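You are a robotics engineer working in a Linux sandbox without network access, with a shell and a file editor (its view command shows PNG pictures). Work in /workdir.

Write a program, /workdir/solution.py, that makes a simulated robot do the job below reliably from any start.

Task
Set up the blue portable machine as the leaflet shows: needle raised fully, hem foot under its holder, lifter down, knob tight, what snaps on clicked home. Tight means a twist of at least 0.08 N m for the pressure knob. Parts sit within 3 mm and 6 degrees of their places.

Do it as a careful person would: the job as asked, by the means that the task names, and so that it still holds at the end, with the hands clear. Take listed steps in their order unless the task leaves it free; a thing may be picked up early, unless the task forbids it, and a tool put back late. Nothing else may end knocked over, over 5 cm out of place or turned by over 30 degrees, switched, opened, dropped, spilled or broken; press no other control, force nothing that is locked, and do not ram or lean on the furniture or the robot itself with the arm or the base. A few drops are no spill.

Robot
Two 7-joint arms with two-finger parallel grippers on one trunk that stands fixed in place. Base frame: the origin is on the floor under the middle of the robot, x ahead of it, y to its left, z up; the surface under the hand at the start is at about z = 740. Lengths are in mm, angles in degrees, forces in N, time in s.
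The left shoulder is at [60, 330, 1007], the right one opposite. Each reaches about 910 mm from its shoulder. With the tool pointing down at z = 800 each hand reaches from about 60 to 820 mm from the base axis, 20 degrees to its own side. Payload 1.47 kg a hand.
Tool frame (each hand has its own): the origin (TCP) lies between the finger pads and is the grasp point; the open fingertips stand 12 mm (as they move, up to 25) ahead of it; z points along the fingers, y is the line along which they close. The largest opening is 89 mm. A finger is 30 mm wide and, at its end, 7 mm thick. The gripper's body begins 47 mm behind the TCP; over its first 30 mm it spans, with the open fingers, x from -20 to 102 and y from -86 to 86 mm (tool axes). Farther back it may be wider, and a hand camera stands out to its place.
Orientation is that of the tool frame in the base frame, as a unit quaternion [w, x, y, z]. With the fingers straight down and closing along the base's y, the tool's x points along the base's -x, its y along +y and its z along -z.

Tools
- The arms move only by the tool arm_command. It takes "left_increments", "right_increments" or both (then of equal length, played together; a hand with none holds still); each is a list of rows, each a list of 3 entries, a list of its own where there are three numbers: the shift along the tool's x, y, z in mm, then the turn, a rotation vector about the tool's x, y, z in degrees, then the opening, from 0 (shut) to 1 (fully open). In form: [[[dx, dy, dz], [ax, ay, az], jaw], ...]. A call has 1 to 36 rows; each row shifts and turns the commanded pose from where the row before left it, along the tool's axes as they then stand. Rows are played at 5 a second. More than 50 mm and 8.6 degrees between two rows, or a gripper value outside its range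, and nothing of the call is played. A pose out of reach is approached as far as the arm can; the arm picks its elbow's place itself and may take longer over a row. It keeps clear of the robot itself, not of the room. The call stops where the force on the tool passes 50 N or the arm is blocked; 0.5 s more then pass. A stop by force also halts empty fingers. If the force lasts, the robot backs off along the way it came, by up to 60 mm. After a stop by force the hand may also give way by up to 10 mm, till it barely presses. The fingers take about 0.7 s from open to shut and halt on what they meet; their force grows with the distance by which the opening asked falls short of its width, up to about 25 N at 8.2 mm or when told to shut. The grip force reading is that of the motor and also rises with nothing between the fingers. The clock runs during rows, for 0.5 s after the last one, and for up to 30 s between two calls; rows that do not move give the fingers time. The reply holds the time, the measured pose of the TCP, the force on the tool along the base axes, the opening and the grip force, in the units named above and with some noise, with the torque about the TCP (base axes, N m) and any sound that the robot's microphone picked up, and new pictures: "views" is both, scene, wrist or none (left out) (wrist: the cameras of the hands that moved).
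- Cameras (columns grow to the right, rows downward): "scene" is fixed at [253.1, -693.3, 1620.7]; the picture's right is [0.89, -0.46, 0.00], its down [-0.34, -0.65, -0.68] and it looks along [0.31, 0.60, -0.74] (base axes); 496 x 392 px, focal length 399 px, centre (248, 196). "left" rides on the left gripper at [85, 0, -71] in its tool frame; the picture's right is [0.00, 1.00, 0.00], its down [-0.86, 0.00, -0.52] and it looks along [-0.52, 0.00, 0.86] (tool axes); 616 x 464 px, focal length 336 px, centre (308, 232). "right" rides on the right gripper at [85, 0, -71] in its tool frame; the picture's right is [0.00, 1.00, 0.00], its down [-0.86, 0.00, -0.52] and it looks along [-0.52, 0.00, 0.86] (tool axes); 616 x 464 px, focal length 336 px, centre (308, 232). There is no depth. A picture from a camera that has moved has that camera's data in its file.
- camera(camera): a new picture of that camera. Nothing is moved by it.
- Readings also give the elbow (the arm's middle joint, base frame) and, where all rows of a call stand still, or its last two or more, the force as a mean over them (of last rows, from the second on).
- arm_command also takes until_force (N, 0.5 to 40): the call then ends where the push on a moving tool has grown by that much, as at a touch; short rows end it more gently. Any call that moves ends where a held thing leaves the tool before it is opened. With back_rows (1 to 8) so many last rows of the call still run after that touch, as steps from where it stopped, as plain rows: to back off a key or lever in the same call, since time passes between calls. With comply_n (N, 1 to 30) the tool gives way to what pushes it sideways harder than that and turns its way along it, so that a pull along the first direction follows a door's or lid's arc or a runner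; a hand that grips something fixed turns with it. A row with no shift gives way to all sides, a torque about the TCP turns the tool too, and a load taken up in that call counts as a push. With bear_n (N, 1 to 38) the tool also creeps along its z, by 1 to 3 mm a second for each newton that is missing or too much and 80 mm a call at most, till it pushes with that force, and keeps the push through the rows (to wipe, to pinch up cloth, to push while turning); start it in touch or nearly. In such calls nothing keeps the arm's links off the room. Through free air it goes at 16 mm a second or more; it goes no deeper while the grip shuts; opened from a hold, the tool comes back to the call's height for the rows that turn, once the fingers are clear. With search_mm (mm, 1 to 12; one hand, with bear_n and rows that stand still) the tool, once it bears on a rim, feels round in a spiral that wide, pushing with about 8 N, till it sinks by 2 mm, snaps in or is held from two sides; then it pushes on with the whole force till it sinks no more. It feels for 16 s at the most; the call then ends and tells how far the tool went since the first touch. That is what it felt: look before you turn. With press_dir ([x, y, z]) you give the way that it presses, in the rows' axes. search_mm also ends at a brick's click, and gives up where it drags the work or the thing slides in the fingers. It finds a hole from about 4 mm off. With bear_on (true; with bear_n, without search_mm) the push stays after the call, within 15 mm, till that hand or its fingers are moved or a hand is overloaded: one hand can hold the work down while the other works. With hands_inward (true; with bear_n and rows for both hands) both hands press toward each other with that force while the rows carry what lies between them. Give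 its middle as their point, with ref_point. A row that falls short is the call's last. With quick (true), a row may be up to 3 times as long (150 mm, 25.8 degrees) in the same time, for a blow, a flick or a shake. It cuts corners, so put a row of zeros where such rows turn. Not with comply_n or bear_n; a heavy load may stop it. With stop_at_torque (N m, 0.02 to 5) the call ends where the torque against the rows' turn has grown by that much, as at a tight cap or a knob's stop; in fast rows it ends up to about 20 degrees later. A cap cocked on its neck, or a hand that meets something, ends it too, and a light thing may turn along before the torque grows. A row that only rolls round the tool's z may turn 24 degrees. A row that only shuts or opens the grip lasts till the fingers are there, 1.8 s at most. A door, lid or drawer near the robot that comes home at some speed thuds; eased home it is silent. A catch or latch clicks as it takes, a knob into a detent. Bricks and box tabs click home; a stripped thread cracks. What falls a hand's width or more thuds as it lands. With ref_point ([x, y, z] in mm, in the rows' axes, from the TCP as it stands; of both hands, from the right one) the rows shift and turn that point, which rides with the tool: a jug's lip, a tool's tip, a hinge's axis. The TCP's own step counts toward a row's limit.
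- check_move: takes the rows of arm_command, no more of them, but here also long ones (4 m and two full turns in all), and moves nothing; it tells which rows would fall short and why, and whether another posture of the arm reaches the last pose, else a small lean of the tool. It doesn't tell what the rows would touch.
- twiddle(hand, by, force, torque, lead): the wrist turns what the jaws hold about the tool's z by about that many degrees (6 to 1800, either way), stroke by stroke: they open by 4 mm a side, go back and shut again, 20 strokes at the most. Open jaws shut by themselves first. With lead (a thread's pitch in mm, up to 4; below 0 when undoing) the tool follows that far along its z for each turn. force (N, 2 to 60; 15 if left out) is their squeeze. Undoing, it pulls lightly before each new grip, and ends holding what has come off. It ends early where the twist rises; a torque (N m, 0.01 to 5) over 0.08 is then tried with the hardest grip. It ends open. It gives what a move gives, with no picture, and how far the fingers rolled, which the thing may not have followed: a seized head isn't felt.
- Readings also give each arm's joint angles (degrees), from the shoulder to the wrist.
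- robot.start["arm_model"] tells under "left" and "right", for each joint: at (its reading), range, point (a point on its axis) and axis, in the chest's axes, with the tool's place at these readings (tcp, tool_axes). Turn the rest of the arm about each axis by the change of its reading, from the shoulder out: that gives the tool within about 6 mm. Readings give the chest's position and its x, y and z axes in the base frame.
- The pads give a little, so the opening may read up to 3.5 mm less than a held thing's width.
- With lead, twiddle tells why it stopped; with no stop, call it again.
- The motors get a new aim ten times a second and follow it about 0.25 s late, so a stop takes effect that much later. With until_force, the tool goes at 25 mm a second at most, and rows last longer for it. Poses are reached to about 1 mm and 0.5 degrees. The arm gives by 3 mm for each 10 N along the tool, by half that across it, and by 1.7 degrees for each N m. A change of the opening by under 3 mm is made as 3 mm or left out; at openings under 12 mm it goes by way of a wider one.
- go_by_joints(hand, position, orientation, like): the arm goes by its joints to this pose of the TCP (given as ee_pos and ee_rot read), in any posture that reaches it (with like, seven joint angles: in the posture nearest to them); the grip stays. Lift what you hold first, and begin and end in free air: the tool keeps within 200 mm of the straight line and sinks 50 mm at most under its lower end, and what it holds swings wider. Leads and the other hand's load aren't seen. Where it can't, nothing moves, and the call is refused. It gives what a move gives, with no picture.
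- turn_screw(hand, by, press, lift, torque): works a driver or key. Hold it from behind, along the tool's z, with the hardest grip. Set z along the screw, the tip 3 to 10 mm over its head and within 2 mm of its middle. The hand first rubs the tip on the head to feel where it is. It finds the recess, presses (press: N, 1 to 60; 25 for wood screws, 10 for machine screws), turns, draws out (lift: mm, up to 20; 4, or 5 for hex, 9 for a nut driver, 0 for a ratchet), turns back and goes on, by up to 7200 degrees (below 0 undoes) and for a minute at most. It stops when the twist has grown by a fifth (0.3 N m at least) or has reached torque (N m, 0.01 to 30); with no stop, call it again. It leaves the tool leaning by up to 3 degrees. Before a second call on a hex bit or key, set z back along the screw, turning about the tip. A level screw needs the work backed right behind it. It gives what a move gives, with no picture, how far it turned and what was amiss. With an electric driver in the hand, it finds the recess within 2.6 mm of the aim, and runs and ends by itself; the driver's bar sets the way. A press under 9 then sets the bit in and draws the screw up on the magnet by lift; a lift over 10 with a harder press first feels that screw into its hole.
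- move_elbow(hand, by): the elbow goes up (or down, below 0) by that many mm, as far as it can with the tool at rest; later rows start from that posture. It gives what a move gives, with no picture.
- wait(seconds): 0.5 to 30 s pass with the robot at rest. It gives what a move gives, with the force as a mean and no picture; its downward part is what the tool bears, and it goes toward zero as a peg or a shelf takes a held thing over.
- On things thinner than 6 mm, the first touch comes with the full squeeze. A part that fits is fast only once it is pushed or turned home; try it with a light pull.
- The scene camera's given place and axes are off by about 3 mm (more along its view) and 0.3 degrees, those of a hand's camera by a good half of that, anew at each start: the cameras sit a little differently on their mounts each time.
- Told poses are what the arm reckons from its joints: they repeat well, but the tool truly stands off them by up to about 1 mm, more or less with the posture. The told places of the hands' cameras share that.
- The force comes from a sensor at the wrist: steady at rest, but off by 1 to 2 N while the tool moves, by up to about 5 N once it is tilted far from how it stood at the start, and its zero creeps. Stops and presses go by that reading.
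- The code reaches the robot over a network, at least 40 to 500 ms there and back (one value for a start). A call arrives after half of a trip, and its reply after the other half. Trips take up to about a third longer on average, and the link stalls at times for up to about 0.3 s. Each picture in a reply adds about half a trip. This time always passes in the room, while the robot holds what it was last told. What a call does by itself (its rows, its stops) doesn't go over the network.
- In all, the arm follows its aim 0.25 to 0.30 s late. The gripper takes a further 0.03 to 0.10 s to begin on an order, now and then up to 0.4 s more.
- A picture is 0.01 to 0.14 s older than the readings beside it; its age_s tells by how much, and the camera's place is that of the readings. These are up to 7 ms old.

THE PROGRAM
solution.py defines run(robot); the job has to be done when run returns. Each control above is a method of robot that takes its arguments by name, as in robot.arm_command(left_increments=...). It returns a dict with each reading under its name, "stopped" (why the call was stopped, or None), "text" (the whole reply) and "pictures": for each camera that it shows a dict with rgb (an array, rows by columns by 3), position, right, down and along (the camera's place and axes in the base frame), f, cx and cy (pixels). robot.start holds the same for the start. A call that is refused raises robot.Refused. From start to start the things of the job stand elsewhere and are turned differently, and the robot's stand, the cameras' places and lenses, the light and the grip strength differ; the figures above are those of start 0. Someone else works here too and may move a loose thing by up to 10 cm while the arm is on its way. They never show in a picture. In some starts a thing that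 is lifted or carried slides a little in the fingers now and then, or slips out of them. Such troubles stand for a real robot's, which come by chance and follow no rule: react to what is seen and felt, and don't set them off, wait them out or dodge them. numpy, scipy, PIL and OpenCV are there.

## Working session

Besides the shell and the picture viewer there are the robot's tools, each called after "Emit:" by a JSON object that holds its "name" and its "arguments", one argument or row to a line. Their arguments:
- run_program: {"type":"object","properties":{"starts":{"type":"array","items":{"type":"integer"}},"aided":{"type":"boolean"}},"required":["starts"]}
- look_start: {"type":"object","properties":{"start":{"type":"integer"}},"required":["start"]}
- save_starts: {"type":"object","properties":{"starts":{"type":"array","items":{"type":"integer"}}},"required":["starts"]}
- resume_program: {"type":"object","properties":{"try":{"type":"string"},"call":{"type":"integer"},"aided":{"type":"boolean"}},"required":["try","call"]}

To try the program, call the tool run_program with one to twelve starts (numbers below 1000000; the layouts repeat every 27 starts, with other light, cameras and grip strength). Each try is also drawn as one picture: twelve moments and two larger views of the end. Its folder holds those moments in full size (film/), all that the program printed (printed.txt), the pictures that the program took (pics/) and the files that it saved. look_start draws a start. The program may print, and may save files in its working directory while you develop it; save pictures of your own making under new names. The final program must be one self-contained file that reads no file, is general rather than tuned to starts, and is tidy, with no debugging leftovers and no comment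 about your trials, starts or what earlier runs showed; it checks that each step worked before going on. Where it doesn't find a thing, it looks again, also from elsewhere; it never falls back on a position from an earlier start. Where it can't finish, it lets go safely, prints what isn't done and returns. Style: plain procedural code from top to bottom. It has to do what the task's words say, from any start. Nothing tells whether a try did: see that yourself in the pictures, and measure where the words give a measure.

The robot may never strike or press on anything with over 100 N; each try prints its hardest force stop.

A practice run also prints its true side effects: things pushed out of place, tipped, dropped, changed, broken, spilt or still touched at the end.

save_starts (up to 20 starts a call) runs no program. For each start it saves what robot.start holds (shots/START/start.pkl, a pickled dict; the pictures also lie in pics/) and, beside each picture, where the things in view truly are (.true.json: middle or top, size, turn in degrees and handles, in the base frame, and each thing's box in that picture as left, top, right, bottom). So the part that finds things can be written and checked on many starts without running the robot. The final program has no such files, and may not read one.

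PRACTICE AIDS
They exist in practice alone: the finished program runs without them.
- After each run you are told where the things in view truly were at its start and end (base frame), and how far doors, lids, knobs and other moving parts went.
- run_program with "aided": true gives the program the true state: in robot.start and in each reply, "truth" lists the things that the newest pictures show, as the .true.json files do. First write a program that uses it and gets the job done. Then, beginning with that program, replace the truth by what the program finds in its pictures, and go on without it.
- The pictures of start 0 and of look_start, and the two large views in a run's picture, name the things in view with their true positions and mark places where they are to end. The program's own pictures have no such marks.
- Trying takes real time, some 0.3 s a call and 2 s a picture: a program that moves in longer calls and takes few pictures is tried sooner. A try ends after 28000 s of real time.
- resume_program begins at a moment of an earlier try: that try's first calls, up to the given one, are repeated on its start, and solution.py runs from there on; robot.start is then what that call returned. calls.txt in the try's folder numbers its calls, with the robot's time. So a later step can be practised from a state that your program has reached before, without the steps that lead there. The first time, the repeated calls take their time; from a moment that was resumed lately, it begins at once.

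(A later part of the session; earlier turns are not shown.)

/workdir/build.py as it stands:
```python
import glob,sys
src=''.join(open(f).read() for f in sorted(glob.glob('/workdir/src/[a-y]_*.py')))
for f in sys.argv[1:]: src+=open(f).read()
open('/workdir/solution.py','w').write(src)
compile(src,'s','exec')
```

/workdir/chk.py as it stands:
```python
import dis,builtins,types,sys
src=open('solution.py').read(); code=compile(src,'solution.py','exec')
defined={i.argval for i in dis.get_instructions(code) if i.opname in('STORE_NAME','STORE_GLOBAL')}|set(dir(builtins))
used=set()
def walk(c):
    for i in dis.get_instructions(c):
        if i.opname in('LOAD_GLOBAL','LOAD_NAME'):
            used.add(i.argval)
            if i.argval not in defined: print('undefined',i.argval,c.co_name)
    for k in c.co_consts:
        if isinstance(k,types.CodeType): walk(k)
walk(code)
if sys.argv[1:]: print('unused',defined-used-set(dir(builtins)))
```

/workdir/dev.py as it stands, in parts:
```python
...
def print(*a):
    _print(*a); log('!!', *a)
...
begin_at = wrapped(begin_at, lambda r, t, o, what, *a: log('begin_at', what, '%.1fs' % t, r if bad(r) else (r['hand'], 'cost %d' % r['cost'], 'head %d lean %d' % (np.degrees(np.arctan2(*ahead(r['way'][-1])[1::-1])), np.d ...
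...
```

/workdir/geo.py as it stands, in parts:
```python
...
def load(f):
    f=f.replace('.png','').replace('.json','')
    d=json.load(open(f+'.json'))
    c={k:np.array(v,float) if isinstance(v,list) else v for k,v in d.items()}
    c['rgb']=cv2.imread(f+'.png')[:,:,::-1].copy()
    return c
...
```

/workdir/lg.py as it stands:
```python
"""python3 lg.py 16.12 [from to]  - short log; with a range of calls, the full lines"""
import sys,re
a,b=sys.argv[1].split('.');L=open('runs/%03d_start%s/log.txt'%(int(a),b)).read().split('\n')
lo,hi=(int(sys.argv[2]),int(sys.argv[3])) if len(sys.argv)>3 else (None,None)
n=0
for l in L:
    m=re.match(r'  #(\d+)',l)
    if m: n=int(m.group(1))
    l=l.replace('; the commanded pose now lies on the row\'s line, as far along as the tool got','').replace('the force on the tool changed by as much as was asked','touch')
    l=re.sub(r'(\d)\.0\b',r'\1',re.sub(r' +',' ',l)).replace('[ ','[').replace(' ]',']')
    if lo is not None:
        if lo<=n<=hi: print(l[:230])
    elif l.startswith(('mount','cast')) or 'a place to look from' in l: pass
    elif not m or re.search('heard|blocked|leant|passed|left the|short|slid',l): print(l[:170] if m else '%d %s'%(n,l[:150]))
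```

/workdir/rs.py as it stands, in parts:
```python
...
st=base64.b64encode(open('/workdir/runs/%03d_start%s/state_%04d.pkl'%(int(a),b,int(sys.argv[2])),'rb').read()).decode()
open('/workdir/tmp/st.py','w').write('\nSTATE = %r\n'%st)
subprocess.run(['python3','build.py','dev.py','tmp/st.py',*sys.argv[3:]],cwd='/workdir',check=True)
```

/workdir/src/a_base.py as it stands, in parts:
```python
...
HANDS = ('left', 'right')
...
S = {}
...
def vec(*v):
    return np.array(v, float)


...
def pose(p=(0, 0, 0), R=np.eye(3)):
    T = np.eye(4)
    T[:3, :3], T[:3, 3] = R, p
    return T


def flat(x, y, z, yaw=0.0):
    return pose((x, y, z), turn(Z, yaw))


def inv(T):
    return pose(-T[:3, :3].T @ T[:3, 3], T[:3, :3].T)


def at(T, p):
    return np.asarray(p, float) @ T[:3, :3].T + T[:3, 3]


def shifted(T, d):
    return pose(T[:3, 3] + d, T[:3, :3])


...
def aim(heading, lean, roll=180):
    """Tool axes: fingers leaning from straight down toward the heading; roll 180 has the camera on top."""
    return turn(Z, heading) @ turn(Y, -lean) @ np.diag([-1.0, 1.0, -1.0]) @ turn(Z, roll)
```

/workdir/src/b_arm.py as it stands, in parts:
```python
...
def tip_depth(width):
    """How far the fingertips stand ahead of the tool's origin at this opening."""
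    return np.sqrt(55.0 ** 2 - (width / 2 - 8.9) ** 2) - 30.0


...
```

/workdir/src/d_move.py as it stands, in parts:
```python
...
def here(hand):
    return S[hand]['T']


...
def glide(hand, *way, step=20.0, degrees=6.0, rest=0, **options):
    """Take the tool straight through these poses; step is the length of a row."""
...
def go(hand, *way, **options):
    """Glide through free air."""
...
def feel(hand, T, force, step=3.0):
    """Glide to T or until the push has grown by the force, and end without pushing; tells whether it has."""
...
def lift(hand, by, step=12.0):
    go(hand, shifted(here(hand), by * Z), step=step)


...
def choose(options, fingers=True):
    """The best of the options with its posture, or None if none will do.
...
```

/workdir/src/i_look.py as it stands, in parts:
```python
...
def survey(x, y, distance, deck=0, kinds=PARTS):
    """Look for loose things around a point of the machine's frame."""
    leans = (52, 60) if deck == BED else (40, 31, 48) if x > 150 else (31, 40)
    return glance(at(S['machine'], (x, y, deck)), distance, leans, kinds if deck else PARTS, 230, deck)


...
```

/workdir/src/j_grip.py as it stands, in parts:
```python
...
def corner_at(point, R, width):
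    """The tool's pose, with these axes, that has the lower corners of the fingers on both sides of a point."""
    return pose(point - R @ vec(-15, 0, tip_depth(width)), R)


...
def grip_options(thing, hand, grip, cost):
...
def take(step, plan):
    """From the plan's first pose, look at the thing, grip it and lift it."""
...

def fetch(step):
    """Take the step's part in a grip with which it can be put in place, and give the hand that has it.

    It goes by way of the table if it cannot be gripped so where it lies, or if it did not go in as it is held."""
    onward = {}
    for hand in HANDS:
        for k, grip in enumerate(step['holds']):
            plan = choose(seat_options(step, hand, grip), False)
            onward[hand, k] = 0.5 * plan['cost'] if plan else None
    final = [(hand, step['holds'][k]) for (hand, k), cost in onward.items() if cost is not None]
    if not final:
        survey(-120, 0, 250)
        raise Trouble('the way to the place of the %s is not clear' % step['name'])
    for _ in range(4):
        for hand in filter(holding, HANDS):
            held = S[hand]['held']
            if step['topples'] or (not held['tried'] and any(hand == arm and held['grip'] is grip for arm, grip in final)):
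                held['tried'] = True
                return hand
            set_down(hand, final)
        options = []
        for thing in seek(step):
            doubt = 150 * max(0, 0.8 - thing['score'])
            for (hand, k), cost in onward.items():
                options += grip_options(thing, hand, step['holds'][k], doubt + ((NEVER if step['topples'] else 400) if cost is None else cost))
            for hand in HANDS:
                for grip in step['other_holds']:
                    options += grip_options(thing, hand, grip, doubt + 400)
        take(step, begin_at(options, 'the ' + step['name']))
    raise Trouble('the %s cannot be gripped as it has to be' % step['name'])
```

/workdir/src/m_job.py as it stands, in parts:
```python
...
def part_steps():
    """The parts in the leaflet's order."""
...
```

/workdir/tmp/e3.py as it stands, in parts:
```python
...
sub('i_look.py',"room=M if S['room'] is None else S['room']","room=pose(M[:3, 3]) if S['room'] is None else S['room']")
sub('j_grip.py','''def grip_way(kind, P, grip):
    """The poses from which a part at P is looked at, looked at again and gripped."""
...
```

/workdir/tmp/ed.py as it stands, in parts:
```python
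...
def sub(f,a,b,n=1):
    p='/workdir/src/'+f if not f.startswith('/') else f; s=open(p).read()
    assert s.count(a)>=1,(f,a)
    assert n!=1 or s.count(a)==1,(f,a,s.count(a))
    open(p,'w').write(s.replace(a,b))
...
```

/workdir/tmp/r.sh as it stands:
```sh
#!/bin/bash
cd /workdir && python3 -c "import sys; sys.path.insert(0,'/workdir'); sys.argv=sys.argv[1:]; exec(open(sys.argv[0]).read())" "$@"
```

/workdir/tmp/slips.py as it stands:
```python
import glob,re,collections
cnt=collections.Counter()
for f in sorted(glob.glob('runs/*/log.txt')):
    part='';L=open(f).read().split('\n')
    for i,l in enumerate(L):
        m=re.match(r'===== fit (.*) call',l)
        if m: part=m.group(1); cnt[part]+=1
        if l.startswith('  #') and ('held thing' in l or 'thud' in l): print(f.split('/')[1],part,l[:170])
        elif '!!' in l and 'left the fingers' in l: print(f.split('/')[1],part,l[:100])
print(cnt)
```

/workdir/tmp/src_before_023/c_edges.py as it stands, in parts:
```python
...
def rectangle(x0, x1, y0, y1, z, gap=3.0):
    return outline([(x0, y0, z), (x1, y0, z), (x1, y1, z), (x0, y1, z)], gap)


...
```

```bash
cd /workdir && cat > tmp/t41.py <<'EOF'
from dv import *
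import dv, time
def touch_best(p, hand, rolls=(180,), margin=8):
    opts=[]
    for heading in range(-100,101,10):
        for lean in (35,45,55,62,68):
            for roll in rolls:
                R=aim(heading,lean,roll)
                T=pose(p-R@vec(0,0,tip_depth(0)),R)
                tips=at(T,[(x,y,tip_depth(0)) for x in (-15,15) for y in (-7,7)])
                T=shifted(T,p-tips[tips[:,2].argmin()])
                opts.append(dict(hand=hand,way=[shifted(T,25*Z),T],width=0,cost=0,margin=margin,h=heading,l=lean,r=roll))
    return choose(opts)
S.update(pickle.load(open('runs/047_start84/state_0096.pkl','rb'))); S['things']=[]
for y0 in (136,35):
  S['machine']=flat(643,y0,740)
  print('machine y',y0)
  for x in (780,810,840,870):
    row=[]
    for dy in (0,-30,-60,-90,-120,-150):
        pl=touch_best(vec(x,y0+dy,743),'left')
        row.append('  -  ' if pl is None else '%3d(%d,%d)'%(pl['cost'],pl['h'],pl['l']))
    print(x,row,flush=True)
EOF
time tmp/r.sh tmp/t41.py
```

```text
machine y 136
780 ['  -  ', '  -  ', '  -  ', '  -  ', '  -  ', '  -  ']
810 ['  -  ', '  -  ', '  -  ', '  -  ', '  -  ', '  -  ']
840 ['131(-70,62)', '158(-70,62)', '  -  ', '  -  ', '  -  ', '  -  ']
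870 [' 76(-50,55)', '150(-60,62)', '261(-60,62)', '  -  ', '  -  ', '  -  ']
machine y 35
780 ['  -  ', '  -  ', '  -  ', '  -  ', '  -  ', '  -  ']
810 ['  -  ', '  -  ', '  -  ', '  -  ', '  -  ', '  -  ']
840 ['191(-70,62)', '  -  ', '  -  ', '  -  ', '  -  ', '  -  ']
870 ['143(-50,55)', '  -  ', '  -  ', '  -  ', '  -  ', '  -  ']
real	0m4.696s
user	0m4.821s
sys	0m0.040s
```

```bash
cd /workdir && cat > tmp/t42.py <<'EOF'
from dv import *
import dv, time
step=part_steps()[2]
S.update(pickle.load(open('runs/047_start84/state_0096.pkl','rb'))); S['things']=[]; S['trays']=[]
def cost(P):
    thing=dict(kind='cover',T=P,deck=0,score=0.8); S['things']=[thing]
    opts=[]
    for grip in step['other_holds']: opts+=grip_options(thing,'left',grip,0)
    opts=[o for o in opts if o['cost']<250]
    dv.NEVER=500
    plan=choose(opts)
    return 999 if plan is None else round(plan['cost'])
for M in eval(sys.argv[1]):
  S['machine']=flat(*M,740); print('machine',M)
  for p in ((200,50),(160,60),(150,100),(130,150)):
    t=time.time()
    print(p,[cost(S['machine']@flat(*p,0,yaw)) for yaw in range(0,360,45)],round(time.time()-t),flush=True)
EOF
(tmp/r.sh tmp/t42.py "[(643,136),(643,35)]" > tmp/a.txt &); time tmp/r.sh tmp/t42.py "[(593,136),(593,35)]"; sleep 20; cat tmp/a.txt
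```

```text
machine (593, 136)
(200, 50) [111, 100, 207, 307, 168, 116, 68, 71] 6
(160, 60) [109, 87, 59, 30, 68, 96, 41, 155] 2
(150, 100) [35, 46, 126, 56, 68, 37, 37, 27] 1
(130, 150) [18, 36, 21, 9, 19, 23, 13, 10] 1
machine (593, 35)
(200, 50) [127, 91, 409, 301, 180, 104, 81, 60] 6
(160, 60) [112, 72, 87, 32, 85, 95, 37, 157] 2
(150, 100) [39, 46, 146, 57, 68, 35, 36, 31] 1
(130, 150) [9, 37, 18, 9, 12, 24, 11, 9] 1
machine (643, 136)
(200, 50) [204, 119, 999, 320, 174, 105, 133, 62] 6
(160, 60) [189, 109, 186, 30, 149, 100, 91, 156] 4
(150, 100) [107, 46, 144, 56, 70, 36, 107, 27] 2
(130, 150) [7, 33, 26, 9, 6, 26, 30, 9] 1
machine (643, 35)
(200, 50) [212, 192, 999, 316, 181, 104, 161, 74] 8
(160, 60) [195, 96, 203, 31, 150, 93, 85, 158] 4
(150, 100) [117, 45, 145, 56, 81, 36, 102, 26] 2
(130, 150) [8, 32, 28, 9, 8, 29, 29, 9] 1
real	0m21.305s
user	0m21.089s
sys	0m0.071s
```

View /workdir/runs/047_start84/pics/000_scene.png

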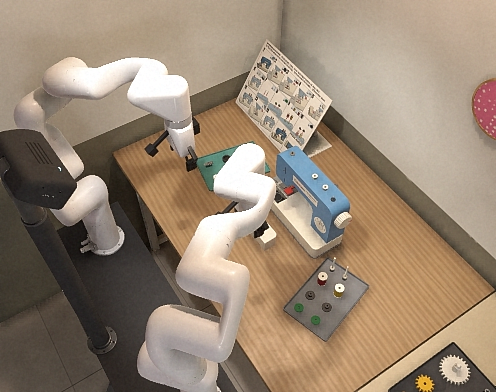

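```bash
cd /workdir && python3 lg.py 47.73 726 944 | grep -v "travel$" | grep -vE "^ ?#[0-9]+ t[0-9]+ [lr] \[[^]]*\] F \[[^]]*\] tz \S+ w \S+ ?$" | cut -c1-200
```

```text
===== fit hem foot call 726 t 1165 cpu 72
 #727 t1167 r [630.6 -198.2 1032.5] F [0.3 -1.5 1.1] tz -0.00 w 88.8 travel 
 #729 t1173 l [453. 380.5 846.7] F [-0.1 -0.7 -0.3] tz 0.02 w 28 travel 
begin_at the hem foot 0.7s ('left', 'cost 446', 'head 163 lean 9', [59, 8, -65, 133, 4, 53, 154])
 #732 P85 picture left w 88.8
notice 2.8s foot(425,388,759|-17 0.89)
locate foot [426.1 388.4 756. -0. -0. -16.7] 0.77 
 #735 P86 picture left w 24.8
locate foot [426. 388.6 756. 0. 0. -17.1] 0.70 
 #737 t1184 l [431.2 387.1 782.] F [0. -0.5 -0.3] tz 0.01 w 24.8 until_force=6 
 #742 t1192 l [440.4 342.1 825.2] F [0. -0.4 -0.4] tz 0.01 w 14.8 travel 
 OTHER POSTURE [44, 5, -21, 135, 10, 46, -38] [35, 4, -7, 134, 11, 46, -77] [44, 5, -16, 134, 12, 47, -77]
 #747 t1201 l [416.9 112.7 839.5] F [-0.3 -0.5 -0.4] tz 0.03 w 0 stopped (left hand): the held thing left the tool
begin_at a bare place on the table 0.5s stopped (left hand): the held thing left the tool; the commanded pose is now the measured one
!! Trying again: stopped (left hand): the held thing left the tool; the commanded pose is now the measured one
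 #748 t1204 l [510.5 28.9 964.5] F [-0.1 -0.6 -0.6] tz 0.07 w 0 travel 
begin_at a place to look from 0.2s ('left', 'cost 87', 'head -14 lean 31', [52, -9, -3, 135, 147, -32, -121])
 #752 P87 picture left w 88.8
notice 5.0s foot(409,108,749|49 0.83)
 #753 t1217 l [529. 126.7 1163.7] F [0.3 -0.4 -1.1] tz 0.06 w 88.8 travel 
begin_at the hem foot 0.3s ('left', 'cost 103', 'head 49 lean 66', [75, 34, -3, 116, -50, 83, 154])
 #757 P88 picture left w 88.8
notice 2.2s foot(405,104,749|49 0.83)
locate foot [409.1 109.5 740. -0. 0. 50.] 0.75 
 #760 P89 picture left w 24.8
locate foot [409.5 109.9 740. -0. 0. 50.2] 0.76 
 #762 t1232 l [399.7 97.9 764.] F [0.2 -0.3 -0.5] tz 0.00 w 24.8 until_force=6 
 #763 t1234 l [399.7 97.7 763.6] F [0.2 -0.4 -0.1] tz 0.00 w 24.8 until_force=3 stopped in row 2 (left hand): touch
 #772 t1246 l [421.2 149.3 867.] F [0.2 -0.6 -0.7] tz 0.01 w 10.5 travel 
 OTHER POSTURE [6, -43, -2, 138, -4, 53, 6] [21, -21, -1, 143, 15, 14, 3] [16, -28, -2, 141, 7, 29, 5]
 #776 t1252 l [511.5 204.8 1080.9] F [0.1 -2.5 -6.4] tz 0.04 w 0 heard: thud | stopped (left hand): the held thing left the tool
begin_at the place of the hem foot 0.4s stopped (left hand): the held thing left the tool; the commanded pose is now the measured one
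!! Trying again: stopped (left hand): the held thing left the tool; the commanded pose is now the measured one
 #777 t1254 l [475.7 204.5 935.9] F [0.1 -0.4 -0.6] tz 0.04 w 0 travel 
begin_at a place to look from 0.2s ('left', 'cost 118', 'head 0 lean 31', [15, -20, 2, 154, -28, 18, 42])
 #780 P90 picture left w 88.8
notice 5.6s foot(540,156,752|114 0.43)
 #781 t1264 l [475.7 204.5 975.4] F [0.1 -0.6 -0.7] tz 0.03 w 88.8 travel 
begin_at a place to look from 0.2s ('left', 'cost 119', 'head 0 lean 31', [32, 15, 6, 125, 124, -24, -93])
 #785 P91 picture left w 88.8
notice 2.1s foot(541,155,743|113 0.75)
 #786 t1274 l [419.9 189. 888.2] F [0.1 -0.4 -0.7] tz 0.04 w 88.8 travel 
begin_at the hem foot 0.7s ('left', 'cost 635', 'head -66 lean 59', [-27, 45, 6, 124, -97, -56, 14])
 #792 P92 picture left w 88.8
notice 2.5s foot(539,159,749|114 0.75)
locate foot [541.4 154.7 740. -0. 0. 114.6] 0.67 
 #795 P93 picture left w 24.8
locate foot [541.9 155.1 740. -0. 0. 113.8] 0.75 
 #797 t1292 l [532.8 175.3 776.3] F [-0.4 -0.7 -0.9] tz 0.08 w 24.8 until_force=6 stopped in row 4 (left hand): touch
 #799 t1294 l [533.2 174.6 788.6] F [-1.1 -0.9 -1.2] tz 0.06 w 24.5 until_force=10 
 #800 t1298 l [506.6 235.6 799.9] F [0.4 -0.8 -0.6] tz 0.08 w 24.8 until_force=10 
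!! Trying again: the fingers met something on their way to the hem foot
begin_at the hem foot 0.7s ('left', 'cost 678', 'head -65 lean 60', [-29, 45, 7, 124, -97, -56, 14])
 #803 P94 picture left w 88.8
notice 2.6s foot(539,160,749|113 0.75)
locate foot [541.4 154.9 740. -0. 0. 114.2] 0.65 
 #806 P95 picture left w 24.5
locate foot [542.1 155. 740. -0. 0. 113.5] 0.69 
 #808 t1310 l [533.5 175.5 780.4] F [-1.9 0. -0.6] tz 0.07 w 24.5 until_force=6 stopped in row 3 (left hand): touch
 #810 t1312 l [532.6 173.1 785.3] F [-0.3 0. -1.3] tz 0.06 w 24.5 until_force=10 
 #811 t1315 l [504.5 235.1 795.6] F [0.4 -1.1 -1.] tz 0.08 w 24.5 until_force=10 
!! Trying again: the fingers met something on their way to the hem foot
begin_at the hem foot 0.4s ('left', 'cost 616', 'head -65 lean 60', [-29, 45, 7, 125, -96, -55, 12])
 #814 P96 picture left w 88.5
notice 2.6s foot(539,159,748|114 0.75)
locate foot [541.3 155.6 740. 0. -0. 115.3] 0.65 
 #817 P97 picture left w 24
locate foot [541.7 155.1 740. -0. 0. 114.6] 0.64 
 #819 t1327 l [533.2 174.8 766.2] F [-1. -0.7 -0.1] tz 0.09 w 24 until_force=6 
 #820 t1328 l [533.1 174.9 765.9] F [-0.2 -0.8 0.1] tz 0.07 w 24 until_force=3 stopped in row 3 (left hand): touch
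 #827 t1338 l [476.1 194.2 961.9] F [0.4 -0.4 -1.5] tz 0.07 w 10.8 travel 
 OTHER POSTURE [21, 6, 20, 133, -73, 18, 91] [47, 1, 23, 133, -58, 56, 116] [37, 1, 33, 133, -58, 56, 116]
begin_at a place to look from 0.5s ('left', 'cost 156', 'head 30 lean 59', [70, -3, 28, 133, -43, 94, 142])
 #833 P98 picture left w 10.8
held moved [-0.3 -0. 0.2 0. 0. 0.] 0.71
 #834 t1349 l [192.8 60.6 915.3] F [0. -0.6 -0.9] tz -0.00 w 10.8 travel 
begin_at a bare place on the table 0.4s ('left', 'cost 89', 'head -140 lean 59', [16, 33, 11, 114, 50, 74, -146])
 #842 P99 picture left w 10.8
held moved [-0.2 0. -0. 0. 0. 0.] 0.65
 #844 t1364 l [360.2 -18.6 767.3] F [0.4 -0.9 -0.1] tz 0.05 w 10.8 until_force=4 stopped in row 9 (left hand): touch
 #847 t1368 l [359.6 -18.4 877.3] F [0.6 -1. -0.5] tz 0.04 w 20 travel 
 refused [50, 30, 7, 106, 0, 88, 2] [86, 36, 1, 97, -48, 98, 144] it found no way there; nothing moved
 refused [50, 26, 7, 104, 0, 94, 2] [86, 47, 1, 95, -48, 92, 150] it found no way there; nothing moved
 refused [50, 23, 8, 102, 1, 99, 2] [86, 47, 1, 95, -48, 92, 150] it found no way there; nothing moved
 refused [49, 20, 8, 99, 1, 105, 3] [86, 47, 1, 95, -48, 92, 150] it found no way there; nothing moved
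travel refused
 #852 t1380 l [331.5 -43. 828.2] F [0.1 -0.6 -1.1] tz 0.02 w 20 travel 
begin_at the hem foot 1.3s ('left', 'cost 292', 'head 39 lean 67', [74, 36, 6, 107, -56, 89, 150])
 #855 P100 picture left w 88.8
notice 2.3s foot(343,-32,739|41 0.75)
locate foot [343.2 -32.3 740. -0. 0. 41.8] 0.80 
 #858 P101 picture left w 24.5
locate foot [343.2 -32.2 740. -0. 0. 41.] 0.76 
 #860 t1391 l [331.9 -42.3 765.1] F [0.3 -0.6 -0.7] tz 0.01 w 24.5 until_force=6 
 #861 t1392 l [331.7 -42.2 763.8] F [0.2 -0.5 -0.1] tz 0.01 w 24.5 until_force=3 stopped in row 3 (left hand): touch
 #870 t1404 l [400.8 39.9 886.8] F [0.1 -0.6 -0.9] tz -0.00 w 10 travel 
 OTHER POSTURE [56, 19, 5, 114, -43, 80, 114] [40, -2, 2, 122, -30, 71, 78] [46, 5, 2, 120, -36, 73, 95]
 #871 t1406 l [430.6 96.5 934.3] F [-0.2 0.1 -0.8] tz 0.01 w 0 heard: thud | stopped (left hand): the held thing left the tool
begin_at the place of the hem foot 0.3s stopped (left hand): the held thing left the tool; the commanded pose is now the measured one
!! Trying again: stopped (left hand): the held thing left the tool; the commanded pose is now the measured one
 #872 t1408 l [394.4 96.7 936.1] F [0.1 -0.3 -0.8] tz 0.03 w 0 travel 
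begin_at a place to look from 0.1s ('left', 'cost 85', 'head 0 lean 31', [44, -22, -3, 152, -42, 33, 73])
 #875 P102 picture left w 88.8
notice 4.5s foot(433,133,753|-75 0.76)
 #876 t1417 l [345. 131. 1197.1] F [0.2 -0.3 -0.8] tz 0.04 w 88.8 travel 
begin_at the hem foot 0.3s ('left', 'cost 339', 'head -75 lean 67', [62, 61, -77, 151, 108, 123, -159])
 #881 P103 picture left w 88.8
notice 1.9s foot(432,141,751|-76 0.76)
locate foot [434.7 133.1 740. -0. 0. -73.9] 0.60 
 #884 P104 picture left w 24.5
locate foot [434.5 134.1 740. 0. 0. -75.] 0.79 
 #886 t1434 l [430.7 149.7 763.8] F [0.1 -0.2 0.] tz 0.06 w 24.5 until_force=6 
 #887 t1435 l [430.8 149.6 763.8] F [0. -1. -0.8] tz 0.08 w 24.5 until_force=3 stopped in row 2 (left hand): touch
 #893 t1443 l [430. 150. 849.2] F [0.2 -0.5 -1.] tz 0.08 w 10.8 travel 
 OTHER POSTURE [21, -21, -1, 143, 13, 14, 4] [36, 1, 0, 148, 34, -26, -0] [26, 2, 10, 148, 34, -26, -1]
begin_at the place of the hem foot 0.4s ('left', 'cost 216', 'head 0 lean 67', [48, 38, -2, 133, 49, -60, -6])
 #903 P105 picture left w 10.8
held moved [-0.1 0. -0.5 -0. 0.1 -0.] 0.55
marks [-0.4 -3.3 0.2 -0.2] 0.79 M [592.8 84.6 740.2] -0.22
 #906 P106 picture left w 10.8
held moved [-0.1 0. -0.8 -0. 0.2 -0.] 0.64
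marks [-0.5 0.1 0.5 -0.2] 0.76 M [592.4 84.8 740.5] -0.39
 #908 t1464 l [620. 84.3 828.7] F [-0.1 -0.5 -1.5] tz 0.03 w 10.8 until_force=3 
begin_at the place of the hem foot 0.1s ('left', 'cost 170', 'head 0 lean 67', [47, 38, -2, 133, 49, -60, -6])
 #915 P107 picture left w 16.8
marks [0.3 -0.2 0.4 0.3] 0.77 M [592.6 84.4 740.4] -0.13
foot offset [-1.5 0. 0. 0. 0. 0.]
fitted hem foot [-1.5 0. 0. 0. 0. 0.] clicks 7
===== lower_lifter call 915 t 1472 cpu 119
 #916 t1476 l [482.9 126.8 891.2] F [0.4 -0.5 -1.4] tz 0.04 w 16.8 travel 
 #919 t1482 r [495. -279.8 1001.4] F [-0.3 -1.4 0.7] tz 0.00 w 88.8 travel 
begin_at the lifter 0.5s ('right', 'cost 95', 'head 0 lean 92', [34, 25, 26, 133, -124, 88, 154])
 #923 t1490 r [571.5 21. 907.3] F [-0.3 -0.7 1.1] tz 0.01 w 0 until_force=15 
 #924 t1492 r [571.4 20.5 899.1] F [0. -0.8 1.2] tz 0.01 w 0 until_force=15 
 #925 t1493 r [573.5 20.2 891.2] F [-0.2 -0.9 1.1] tz 0.02 w 0 until_force=15 
 #926 t1494 r [575.1 20.5 883.1] F [-0.3 -0.9 1.1] tz 0.00 w 0 until_force=15 
 #927 t1496 r [580.1 20.8 875.1] F [-0.3 -0.9 0.6] tz 0.01 w 0 until_force=15 heard: click
 #928 t1497 r [583.9 20.6 868.3] F [-0.1 -0.8 0.4] tz 0.00 w 0 until_force=15 
 #929 t1498 r [588.7 19.7 861.3] F [-0.3 -0.9 0.4] tz 0.01 w 0 until_force=15 
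 #933 P108 picture right w 88.8
lifter 49
 #934 t1507 r [496.8 -279.2 1001.7] F [0.4 -1.1 0.6] tz -0.00 w 88.8 travel 
===== END t 1509 cpu 119
```

```bash
cd /workdir && sed -n '/^def notice/,/^def marks_seen/p' src/h_find.py; python3 tmp/slips.py 2>/dev/null | tail -40
```

```text
def notice(pic, kinds, centre, half, deck=0):
    """Bring the list of loose things up to date with these kinds around the centre, on the table also the round ones; gives those seen."""
    pic, kinds, found, kept = in_the_open(pic, deck), sorted({*kinds, *([] if deck else ROUND)}), [], []
    seen = [(score, kind, T) for kind in kinds for score, T in candidates(pic, kind, centre, half, deck)]
    for score, kind, T in sorted(seen, key=lambda c: -c[0]):
        if score > 0.42 and all(apart(T, t['T']) > 0.7 * max(radius(kind), radius(t['kind'])) for t in found):
            found.append(dict(kind=kind, T=T, deck=deck, score=score, checked=False, **thread(pic, kind, T)))
    for old in S['things']:
        same = [t for t in found if t['kind'] == old['kind'] and apart(t['T'], old['T']) < 12]
        for t in same:
            t.update({key: max(t[key], old[key]) for key in ('red', 'yellow', 'score', 'checked')})
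        near = np.linalg.norm(old['T'][:3, 3] - pic['T'][:3, 3]) < (260 if old['score'] > SURE else 480)
        near = near and old['deck'] == deck and np.abs(old['T'][:2, 3] - centre[:2]).max() < half
        gone = near and old['kind'] in kinds and shows(pic, at(old['T'], PARTS[old['kind']]['edges'][:, :3])).mean() > 0.8
        if not same and not gone:
            kept.append(old)
    S['things'] = found + kept
    for t in [] if deck else found:
        spot = vec(*t['T'][:2, 3], TABLE)
        if coloured(pic, spot + ring(radius(t['kind']) + 8, 0)[:, :3], 'wood') < 0.3 and all(np.linalg.norm(spot - p) > 30 for p in S['trays']):
            S['trays'].append(spot)
    return found


def seen_at(pic, shape, T, z):
    """The level pose at height z that looks like T in the picture."""
    top = on_level(pic, project(pic, at(T, shape['level'] * Z)), z + shape['level'])
    return flat(*top[:2], z, yaw_of(T))


def locate(pics, kind, T, deck):
    """The exact pose of a loose part near T, from pictures taken close by, and how well it fits."""
    shape, pics, floor = PARTS[kind], [in_the_open(pic, deck) for pic in pics], TABLE + deck
    twist = 0.01 if kind in ROUND else 4
    if kind == 'cover':
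        level = [seen_at(pics[0], shape, T, floor + z) for z in (0, 6, 12)]
        guesses = level + [level[1] @ nudge(vec(0, 0, 2, a, b, 0)) for a, b in ((12, 0), (-12, 0), (0, 16), (0, -16))]
        fits = [fit_part(pics, shape, G @ flat(0, 0, 0, yaw), (4, 4, 6, 10, 10, 4), (8, 5, 3, 1.5)) for G in guesses for yaw in (0, 180)]
        T, share = max(fits, key=lambda fit: fit[1])
        if T[2, 2] < np.cos(np.radians(3)) or T[2, 3] > floor + 3:
            return T, share
    T, share = fit_part(pics, shape, flat(*T[:3, 3], yaw_of(T)), (3, 3, 5, 0.01, 0.01, twist), (7, 4, 2.5, 1.5))
    around = arc(vec(*T[:2, 3], TABLE), radius(kind) + 8, 40)[:, :3]
    stands = [0] if deck or max(coloured(pic, around, 'wood') for pic in pics) > 0.7 else shape['stands']
    fits = [fit_part(pics, shape, seen_at(pics[0], shape, T, floor + z), (3, 3, 0.01, 0.01, 0.01, twist)) for z in stands]
    Q, best = fits[np.argmax([fit[1] - (0.1 if len(pics) > 1 else 0.4) * k for k, fit in enumerate(fits)])]
    return (T, share) if len(pics) > 1 and share > best + 0.1 and abs(T[2, 3] - Q[2, 3]) > 4 else (Q, best)


def marks_seen(pic, M):
022_start13    #55 t139 l [ 509.7   93.3 1060.2] F [-0.8 -0.9  0.1] tz -0.03 w 0.0  heard: thud | stopped (left hand): the held thing left the tool
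026_start7    #74 t209 l [370.4  90.7 775.2] F [-3.2  4.8  0.7] tz -0.01 w 0.0  stopped in row 3 (left hand): the held thing left the tool
027_start7    #54 t186 l [366.2 101.  765.9] F [-3.   4.1  0.8] tz -0.01 w 0.0  stopped in row 2 (left hand): the held thing left the tool
030_start4 hook cover   #114 t158 l [298.1 187.6 854.8] F [-0.1 -0.1 -0.4] tz -0.00 w 0.0 travel stopped (left hand): the held thing left the tool
032_start13 hem foot   #839 t1580 l [553.  118.2 905.8] F [2.1 0.4 2. ] tz -0.02 w 0.0  heard: thud | stopped (left hand): the held thing left the tool
032_start14 hook cover   #109 t149 l [ 467.4  146.5 1028.8] F [-1.6 -0.3  0.3] tz 0.02 w 0.0  heard: thud | stopped (left hand): the held thing left the tool
032_start2 left spool post   #482 t859 r [ 635.5 -134.2 1029.6] F [-0.3 -0.2 -0.2] tz -0.02 w 12.8  heard: thud
032_start8 hem foot   #757 t1227 r [507.8 305.7 838.9] F [ 0.  -1.  -1.9] tz -0.02 w 0.0 travel stopped (right hand): the held thing left the tool
033_start9 hook cover   #126 t191 l [572.5 114.8 857.6] F [-0.6  0.3 -0.5] tz -0.01 w 0.0  heard: thud | stopped (left hand): the held thing left the tool
034_start27 left felt   #649 t1132 r [ 563.8 -109.8 1140.9] F [ 0.2 -0.1 -0.4] tz 0.01 w 0.0  heard: thud | stopped (right hand): the held thing left the tool
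034_start31 hem foot   #854 t1529 r [563.5  36.7 849.3] F [-0.5 -0.6  1. ] tz -0.02 w 0.0 until_force=10 stopped in row 7 (right hand): the held thing left the tool
034_start33 hem foot   #823 t1230 r [471.6 312.5 780.4] F [-0.4 -0.3  1. ] tz 0.01 w 0.0  stopped in row 2 (right hand): the held thing left the tool
034_start5 hook cover   #122 t200 l [499.  329.6 979. ] F [ 0.1 -0.4 -0.3] tz 0.01 w 0.0  stopped (left hand): the held thing left the tool
035_start31    #33 t61 r [501.9 290.5 780. ] F [-1.4 -0.6  2. ] tz -0.00 w 0.0  stopped in row 2 (right hand): the held thing left the tool
035_start31    #91 t139 r [494.5 287.6 778.9] F [-0.9 -0.5  1.4] tz -0.00 w 0.0  stopped in row 2 (right hand): the held thing left the tool
035_start31    #92 t140 r [494.3 287.4 786.3] F [-1.7 -0.1  1.2] tz 0.01 w 0.0  stopped in row 3 (right hand): the held thing left the tool
036_start31 hem foot   #108 t188 r [ 439.9 -313.1 1129.9] F [-0.6  0.7  0. ] tz 0.00 w 17.9  heard: thud
036_start31 hem foot   #144 t259 r [444.4 -30.2 864.3] F [-1.7 -0.1 -1.4] tz 0.02 w 0.0  stopped (right hand): the held thing left the tool
038_start18 hem foot   #173 t271 r [555.8 123.4 891.1] F [-0.1  0.1 -0.2] tz -0.01 w 7.2  heard: thud
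043_start47 hook cover   #62 t166 l [779.3  52.3 771.2] F [-4.6 -0.9 -4.2] tz -0.01 w 0.0 travel stopped (left hand): the held thing left the tool
044_start20 hook cover   #43 t108 l [282.3 112.8 896.4] F [-2.  -1.1  0.7] tz -0.04 w 0.0  heard: thud | stopped (left hand): the held thing left the tool
045_start49 left spool post   #466 t817 r [ 642.2   63.8 1042.9] F [-0.2  1.5 -0.1] tz 0.01 w 12.8  stopped in row 3 (right hand): the held thing left the tool
046_start40 bobbin case   #42 t92 l [563.8  94.2 863.2] F [ 0.1 -0.7  0.1] tz -0.01 w 0.0  heard: thud | stopped (left hand): the held thing left the tool
046_start41 bed extension   #179 t258 l [445.1  64.5 830.5] F [-0.3  0.8  0.1] tz 0.01 w 3.6  stopped in row 1 (left hand): the held thing left the tool
046_start41 bed extension !! Trying again: the part has left the fingers
046_start46 hem foot   #835 t1213 r [536.6 101.8 956.5] F [-0.6 -0.1 -0.3] tz -0.00 w 0.0 travel heard: thud | stopped (right hand): the held thing left the tool
047_start73 hem foot   #747 t1201 l [416.9 112.7 839.5] F [-0.3 -0.5 -0.4] tz 0.03 w 0.0  stopped (left hand): the held thing left the tool
047_start73 hem foot   #776 t1252 l [ 511.5  204.8 1080.9] F [ 0.1 -2.5 -6.4] tz 0.04 w 0.0  heard: thud | stopped (left hand): the held thing left the tool
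047_start73 hem foot   #871 t1406 l [430.6  96.5 934.3] F [-0.2  0.1 -0.8] tz 0.01 w 0.0  heard: thud | stopped (left hand): the held thing left the tool
Counter({'hem foot': 106, 'hook cover': 101, 'bobbin case': 80, 'bed extension': 78, 'wound bobbin': 78, 'left spool post': 72, 'empty bobbin': 70, 'pressure knob': 69, 'left felt': 66, 'right spool post': 66, 'red reel': 65, 'left spool cap': 64, 'right felt': 64, 'yellow reel': 63, 'right spool cap': 63})
```

```bash
cd /workdir && grep -E "held moved|=====" runs/047_start73/log.txt | awk '{printf "%s; ", $0} END {print ""}' | sed 's/held moved//g; s/ \+/ /g; s/===== fit/\n/g' | cut -c1-260; python3 lg.py 47.73 738 748; python3 lg.py 47.73 768 777;  python3 lg.py 47.73 865 872; sed -n '741,749p;771,778p;868,873p' runs/047_start73/calls.txt | cut -c1-220
```

```text
 bobbin case call 23 t 46 cpu 20; [ 1.5 0.1 -0.8 -0. 0. 0. ] 0.78; [ 1.5 0.1 -0.9 -0. -0. 0. ] 0.95; 
 wound bobbin call 62 t 104 cpu 24; [ 0.4 -0.1 -0.1 0. 0. 0. ] 1.00; [ 0.4 -0.2 0.2 0. -0. -0. ] 1.00; 
 hook cover call 98 t 149 cpu 27; [-0.4 -0.6 0.6 0.1 -0.1 -1. ] 0.73; [-0.9 0. -0.3 -0.6 0.2 -0.3] 0.89; 
 bed extension call 151 t 223 cpu 31; [ 0.6 -0.1 -0.5 0. 0.1 0. ] 0.87; [ 0.6 -0.1 -0.4 0. 0.1 -0. ] 0.85; 
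 empty bobbin call 200 t 297 cpu 35; [ 0.3 0. -0.1 -0. 0. 0. ] 0.85; [ 0.3 -0. -0.1 -0. 0. 0. ] 0.93; 
 pressure knob call 244 t 364 cpu 40; [-1.2 0. -0.3 0. -0.1 0. ] 0.87; [-1.2 -0. -0.5 0.1 -0.1 0. ] 0.87; 
 left spool post call 392 t 672 cpu 46; [ 0.3 0. 0. -0. 0.4 0. ] 0.85; [ 0. -0.1 0.2 -0. 0.5 -0. ] 0.74; 
 right spool post call 426 t 722 cpu 49; [0.8 0.1 0.1 0. 0.1 0. ] 0.85; [ 0.6 0. 0.3 0.1 0.1 -0. ] 0.82; 
 left felt call 471 t 804 cpu 52; [ 0.5 0. -1.1 0. -0. 0. ] 0.91; [ 0.5 0. -1.9 0. -0. 0. ] 0.85; 
 right felt call 509 t 861 cpu 56; [ 0.1 0.1 -1.1 0. -0. 0. ] 0.98; [-0. 0.1 -1.2 0. -0. 0. ] 0.88; 
 red reel call 547 t 914 cpu 59; [-0.7 0.1 -0.3 -0. -2. -0. ] 0.72; [-2.1 0. -0.6 0. -0.1 0. ] 0.81; 
 yellow reel call 588 t 972 cpu 62; [ 0.3 -0.1 -0.1 0. 0. 0. ] 0.69; [ 0.3 -0.1 -0.4 0. -0. 0. ] 0.76; 
 left spool cap call 625 t 1024 cpu 65; [-0.7 -0. 0.2 0. 0. -0. ] 0.84; [-0.8 -0. 0.4 0. 0. -0. ] 0.80; 
 right spool cap call 665 t 1077 cpu 68; [ 0.2 0. 0.4 0. 0. -0. ] 0.79; [ 0.2 0.1 0.6 0. 0.1 -0. ] 0.82; ===== raise_needle call 699 t 1125 cpu 70; 
 hem foot call 726 t 1165 cpu 72; [-0.3 -0. 0.2 0. 0. 0. ] 0.71; [-0.2 0. -0. 0. 0. 0. ] 0.65; [-0.1 0. -0.5 -0. 0.1 -0. ] 0.55; [-0.1 0. -0.8 -0. 0.2 -0. ] 0.64; ===== lower_lifter call 915 t 1472 cpu 119; ===== END t 1509 cpu 119; 
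 #738 t1186 l [431.6 386.6 781.7] F [0.2 -0.6 -0.5] tz 0.01 w 24.8 
 #739 t1187 l [431.5 386.6 781.6] F [0.2 -0.6 -0.2] tz 0.01 w 14.8 
 #740 t1188 l [432.1 387. 800.3] F [0.1 -0.8 -0.5] tz 0.01 w 14.8 
 #741 t1190 l [431.8 386.4 826.1] F [0.4 -0.6 -0.5] tz 0.02 w 14.8 
 #742 t1192 l [440.4 342.1 825.2] F [0. -0.4 -0.4] tz 0.01 w 14.8 travel 
 #743 t1194 l [446.2 296.9 824.8] F [0.4 -0.7 -0.6] tz 0.00 w 14.8 
 #744 t1196 l [445.7 250.7 826.8] F [0.1 -0.3 -0.8] tz 0.01 w 14.8 
 #745 t1197 l [441.4 203.4 829.5] F [0.5 -1. -0.3] tz 0.01 w 14.8 
 #746 t1199 l [431. 157.5 833.1] F [0.3 -0.5 -0.2] tz 0.01 w 14.8 
 OTHER POSTURE [44, 5, -21, 135, 10, 46, -38] [35, 4, -7, 134, 11, 46, -77] [44, 5, -16, 134, 12, 47, -77]
 #747 t1201 l [416.9 112.7 839.5] F [-0.3 -0.5 -0.4] tz 0.03 w 0 stopped (left hand): the held thing left the tool
begin_at a bare place on the table 0.5s stopped (left hand): the held thing left the tool; the commanded pose is now the measured one
!! Trying again: stopped (left hand): the held thing left the tool; the commanded pose is now the measured one
 #748 t1204 l [510.5 28.9 964.5] F [-0.1 -0.6 -0.6] tz 0.07 w 0 travel 
 #768 t1239 l [399. 97.9 765.5] F [0. -0.5 -0.5] tz -0.00 w 24.8 
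 #769 t1241 l [399.1 97.9 765.6] F [0.2 -0.6 -0.4] tz 0.00 w 10.5 
 #770 t1242 l [400. 98.6 782.8] F [0.3 -0.6 -1.] tz 0.02 w 10.5 
 #771 t1244 l [398.8 98. 808.6] F [0. -0.4 -1.1] tz 0.01 w 10.5 
 #772 t1246 l [421.2 149.3 867.] F [0.2 -0.6 -0.7] tz 0.01 w 10.5 travel 
 #773 t1247 l [440.6 196.8 939.7] F [-0.1 -0.7 -0.7] tz -0.00 w 10.5 
 #774 t1249 l [451.1 251. 1028.4] F [0.3 -0.9 -0.7] tz 0.02 w 10.5 
 #775 t1251 l [440. 313.5 1130.] F [-0.3 -0.9 -1.] tz 0.03 w 10.5 
 OTHER POSTURE [6, -43, -2, 138, -4, 53, 6] [21, -21, -1, 143, 15, 14, 3] [16, -28, -2, 141, 7, 29, 5]
 #776 t1252 l [511.5 204.8 1080.9] F [0.1 -2.5 -6.4] tz 0.04 w 0 heard: thud | stopped (left hand): the held thing left the tool
begin_at the place of the hem foot 0.4s stopped (left hand): the held thing left the tool; the commanded pose is now the measured one
!! Trying again: stopped (left hand): the held thing left the tool; the commanded pose is now the measured one
 #777 t1254 l [475.7 204.5 935.9] F [0.1 -0.4 -0.6] tz 0.04 w 0 travel 
 #865 t1397 l [331.2 -43.1 765.1] F [-0.1 -0.6 -1.] tz 0.01 w 24.5 
 #866 t1398 l [331.2 -43.1 765.1] F [-0.3 -0.6 -0.9] tz 0.01 w 24.5 
 #867 t1400 l [331.9 -42.2 765.2] F [-0.1 -0.1 1.6] tz 0.04 w 10 
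 #868 t1401 l [331.6 -42.6 782.8] F [0.3 -0.7 -1.2] tz 0.01 w 10 
 #869 t1402 l [331.2 -41.9 809.7] F [0.3 -0.8 -1.4] tz 0.01 w 10 
 #870 t1404 l [400.8 39.9 886.8] F [0.1 -0.6 -0.9] tz -0.00 w 10 travel 
 OTHER POSTURE [56, 19, 5, 114, -43, 80, 114] [40, -2, 2, 122, -30, 71, 78] [46, 5, 2, 120, -36, 73, 95]
 #871 t1406 l [430.6 96.5 934.3] F [-0.2 0.1 -0.8] tz 0.01 w 0 heard: thud | stopped (left hand): the held thing left the tool
begin_at the place of the hem foot 0.3s stopped (left hand): the held thing left the tool; the commanded pose is now the measured one
!! Trying again: stopped (left hand): the held thing left the tool; the commanded pose is now the measured one
 #872 t1408 l [394.4 96.7 936.1] F [0.1 -0.3 -0.8] tz 0.03 w 0 travel 
741 1189.8 s arm_command
742 1192.3 s go_by_joints
743 1194.0 s go_by_joints
744 1195.7 s go_by_joints
745 1197.4 s go_by_joints
746 1199.3 s go_by_joints
747 1201.1 s go_by_joints
748 1203.8 s go_by_joints
749 1206.0 s go_by_joints
771 1243.6 s arm_command
772 1245.6 s go_by_joints
773 1247.4 s go_by_joints
774 1249.0 s go_by_joints
775 1250.6 s go_by_joints
776 1252.2 s go_by_joints
777 1254.2 s go_by_joints
778 1256.0 s arm_command
868 1401.1 s arm_command
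869 1402.5 s arm_command
870 1404.4 s go_by_joints
871 1405.9 s go_by_joints
872 1407.8 s go_by_joints
873 1409.5 s arm_command
```

```bash
cd /workdir && cat tmp/ed.py && cat x13.py && cat > tmp/e4.py <<'EOF'
import sys; sys.path.insert(0,'/workdir/tmp')
from ed import *
sub('j_grip.py','''def fetch(step):''','''def drag_options(thing):
    """Ways to bear on a cover that lies behind the machine with the shut fingertips, and to draw it out beside the machine."""
    P, M, options = thing['T'], S['machine'], []
    x, y, _ = at(inv(M), P[:3, 3])
    if thing['kind'] == 'cover' and x > 120 and -310 < y < 50:
        for hand, end in zip(HANDS, ((152, 75), (152, -335))):
            shift = (at(M, (*end, 0)) - P[:3, 3]) * (1, 1, 0)
            for point in at(P, rectangle(-17, 17, -29, 29, 3, 17)[:, :3]):
                for T in [corner_at(point, aim(heading, lean), 0) for heading in range(-90, 91, 10) for lean in (50, 58, 66)]:
                    way = [shifted(T, 25 * Z + shift), shifted(T, 25 * Z), T, shifted(T, shift / 3), shifted(T, shift)]
                    options.append(dict(hand=hand, way=way, width=0, gape=0, margin=4, cost=500, thing=thing, shift=shift, end=end))
    return options


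def draw_out(plan):
    hand, way = plan['hand'], plan['way']
    go(hand, way[1], step=10)
    feel(hand, shifted(way[2], -4 * Z), 3, step=2)
    T = here(hand)
    glide(hand, T, T, shifted(T, plan['shift']), step=9, rest=1, bear_n=4, press_dir=(-Z @ T[:3, :3]).tolist())
    lift(hand, 25, step=8)
    S[hand]['way'] = None
    S['things'] = [t for t in S['things'] if t is not plan['thing']]
    survey(*plan['end'], 300, kinds=['cover'])


def fetch(step):''')
sub('j_grip.py','''                    options += grip_options(thing, hand, grip, doubt + 400)
        take(step, begin_at(options, 'the ' + step['name']))
''','''                    options += grip_options(thing, hand, grip, doubt + 400)
            options += drag_options(thing)
        plan = begin_at(options, 'the ' + step['name'])
        if 'grip' in plan:
            take(step, plan)
        else:
            draw_out(plan)
''')
sub('j_grip.py','''    for _ in range(4):
        for hand in filter(holding, HANDS):''','''    for _ in range(5):
        for hand in filter(holding, HANDS):''')
EOF
python3 tmp/e4.py && python3 build.py dev.py x13.py && python3 chk.py; grep -n "def rectangle" -A12 src/*.py
```

```text
import re,sys
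def sub(f,a,b,n=1):
    p='/workdir/src/'+f if not f.startswith('/') else f; s=open(p).read()
    assert s.count(a)>=1,(f,a)
    assert n!=1 or s.count(a)==1,(f,a,s.count(a))
    open(p,'w').write(s.replace(a,b))
def func(f,name,new):
    """replace a whole top-level function"""
    p='/workdir/src/'+f; s=open(p).read()
    m=re.search(r'^def %s\(.*?(?=^\S|\Z)'%name,s,re.S|re.M)
    assert m,(f,name)
    tail=re.search(r'\n*\Z',m.group(0)).group(0)
    open(p,'w').write(s[:m.start()]+(new.strip('\n')+tail if new.strip() else '')+s[m.end():])
def run(robot):
    only(robot, ['hook cover'], (0,))
src/c_edges.py:47:def rectangle(x0, x1, y0, y1, z, gap=3.0):
src/c_edges.py-48-    return outline([(x0, y0, z), (x1, y0, z), (x1, y1, z), (x0, y1, z)], gap)
src/c_edges.py-49-
src/c_edges.py-50-
src/c_edges.py-51-def placed(T, model):
src/c_edges.py-52-    return np.hstack([at(T, model[:, :3]), model[:, 3:] @ T[:3, :3].T])
src/c_edges.py-53-
src/c_edges.py-54-
src/c_edges.py-55-def across(pic, model):
src/c_edges.py-56-    """Pixels of a model's points, and the picture's directions along and across the edge."""
src/c_edges.py-57-    uv = project(pic, model[..., :3])
src/c_edges.py-58-    along = project(pic, model[..., :3] + 0.1 * model[..., 3:]) - uv
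src/c_edges.py-59-    along /= np.linalg.norm(along, axis=-1, keepdims=True) + 1e-9
```

```bash
cd /workdir && sed -i "s/survey(\*plan\['end'\], 300, kinds=\['cover'\])/survey(*plan['end'], 300)/" src/j_grip.py && python3 build.py dev.py x13.py && python3 chk.py
```

```text
(no output)
```

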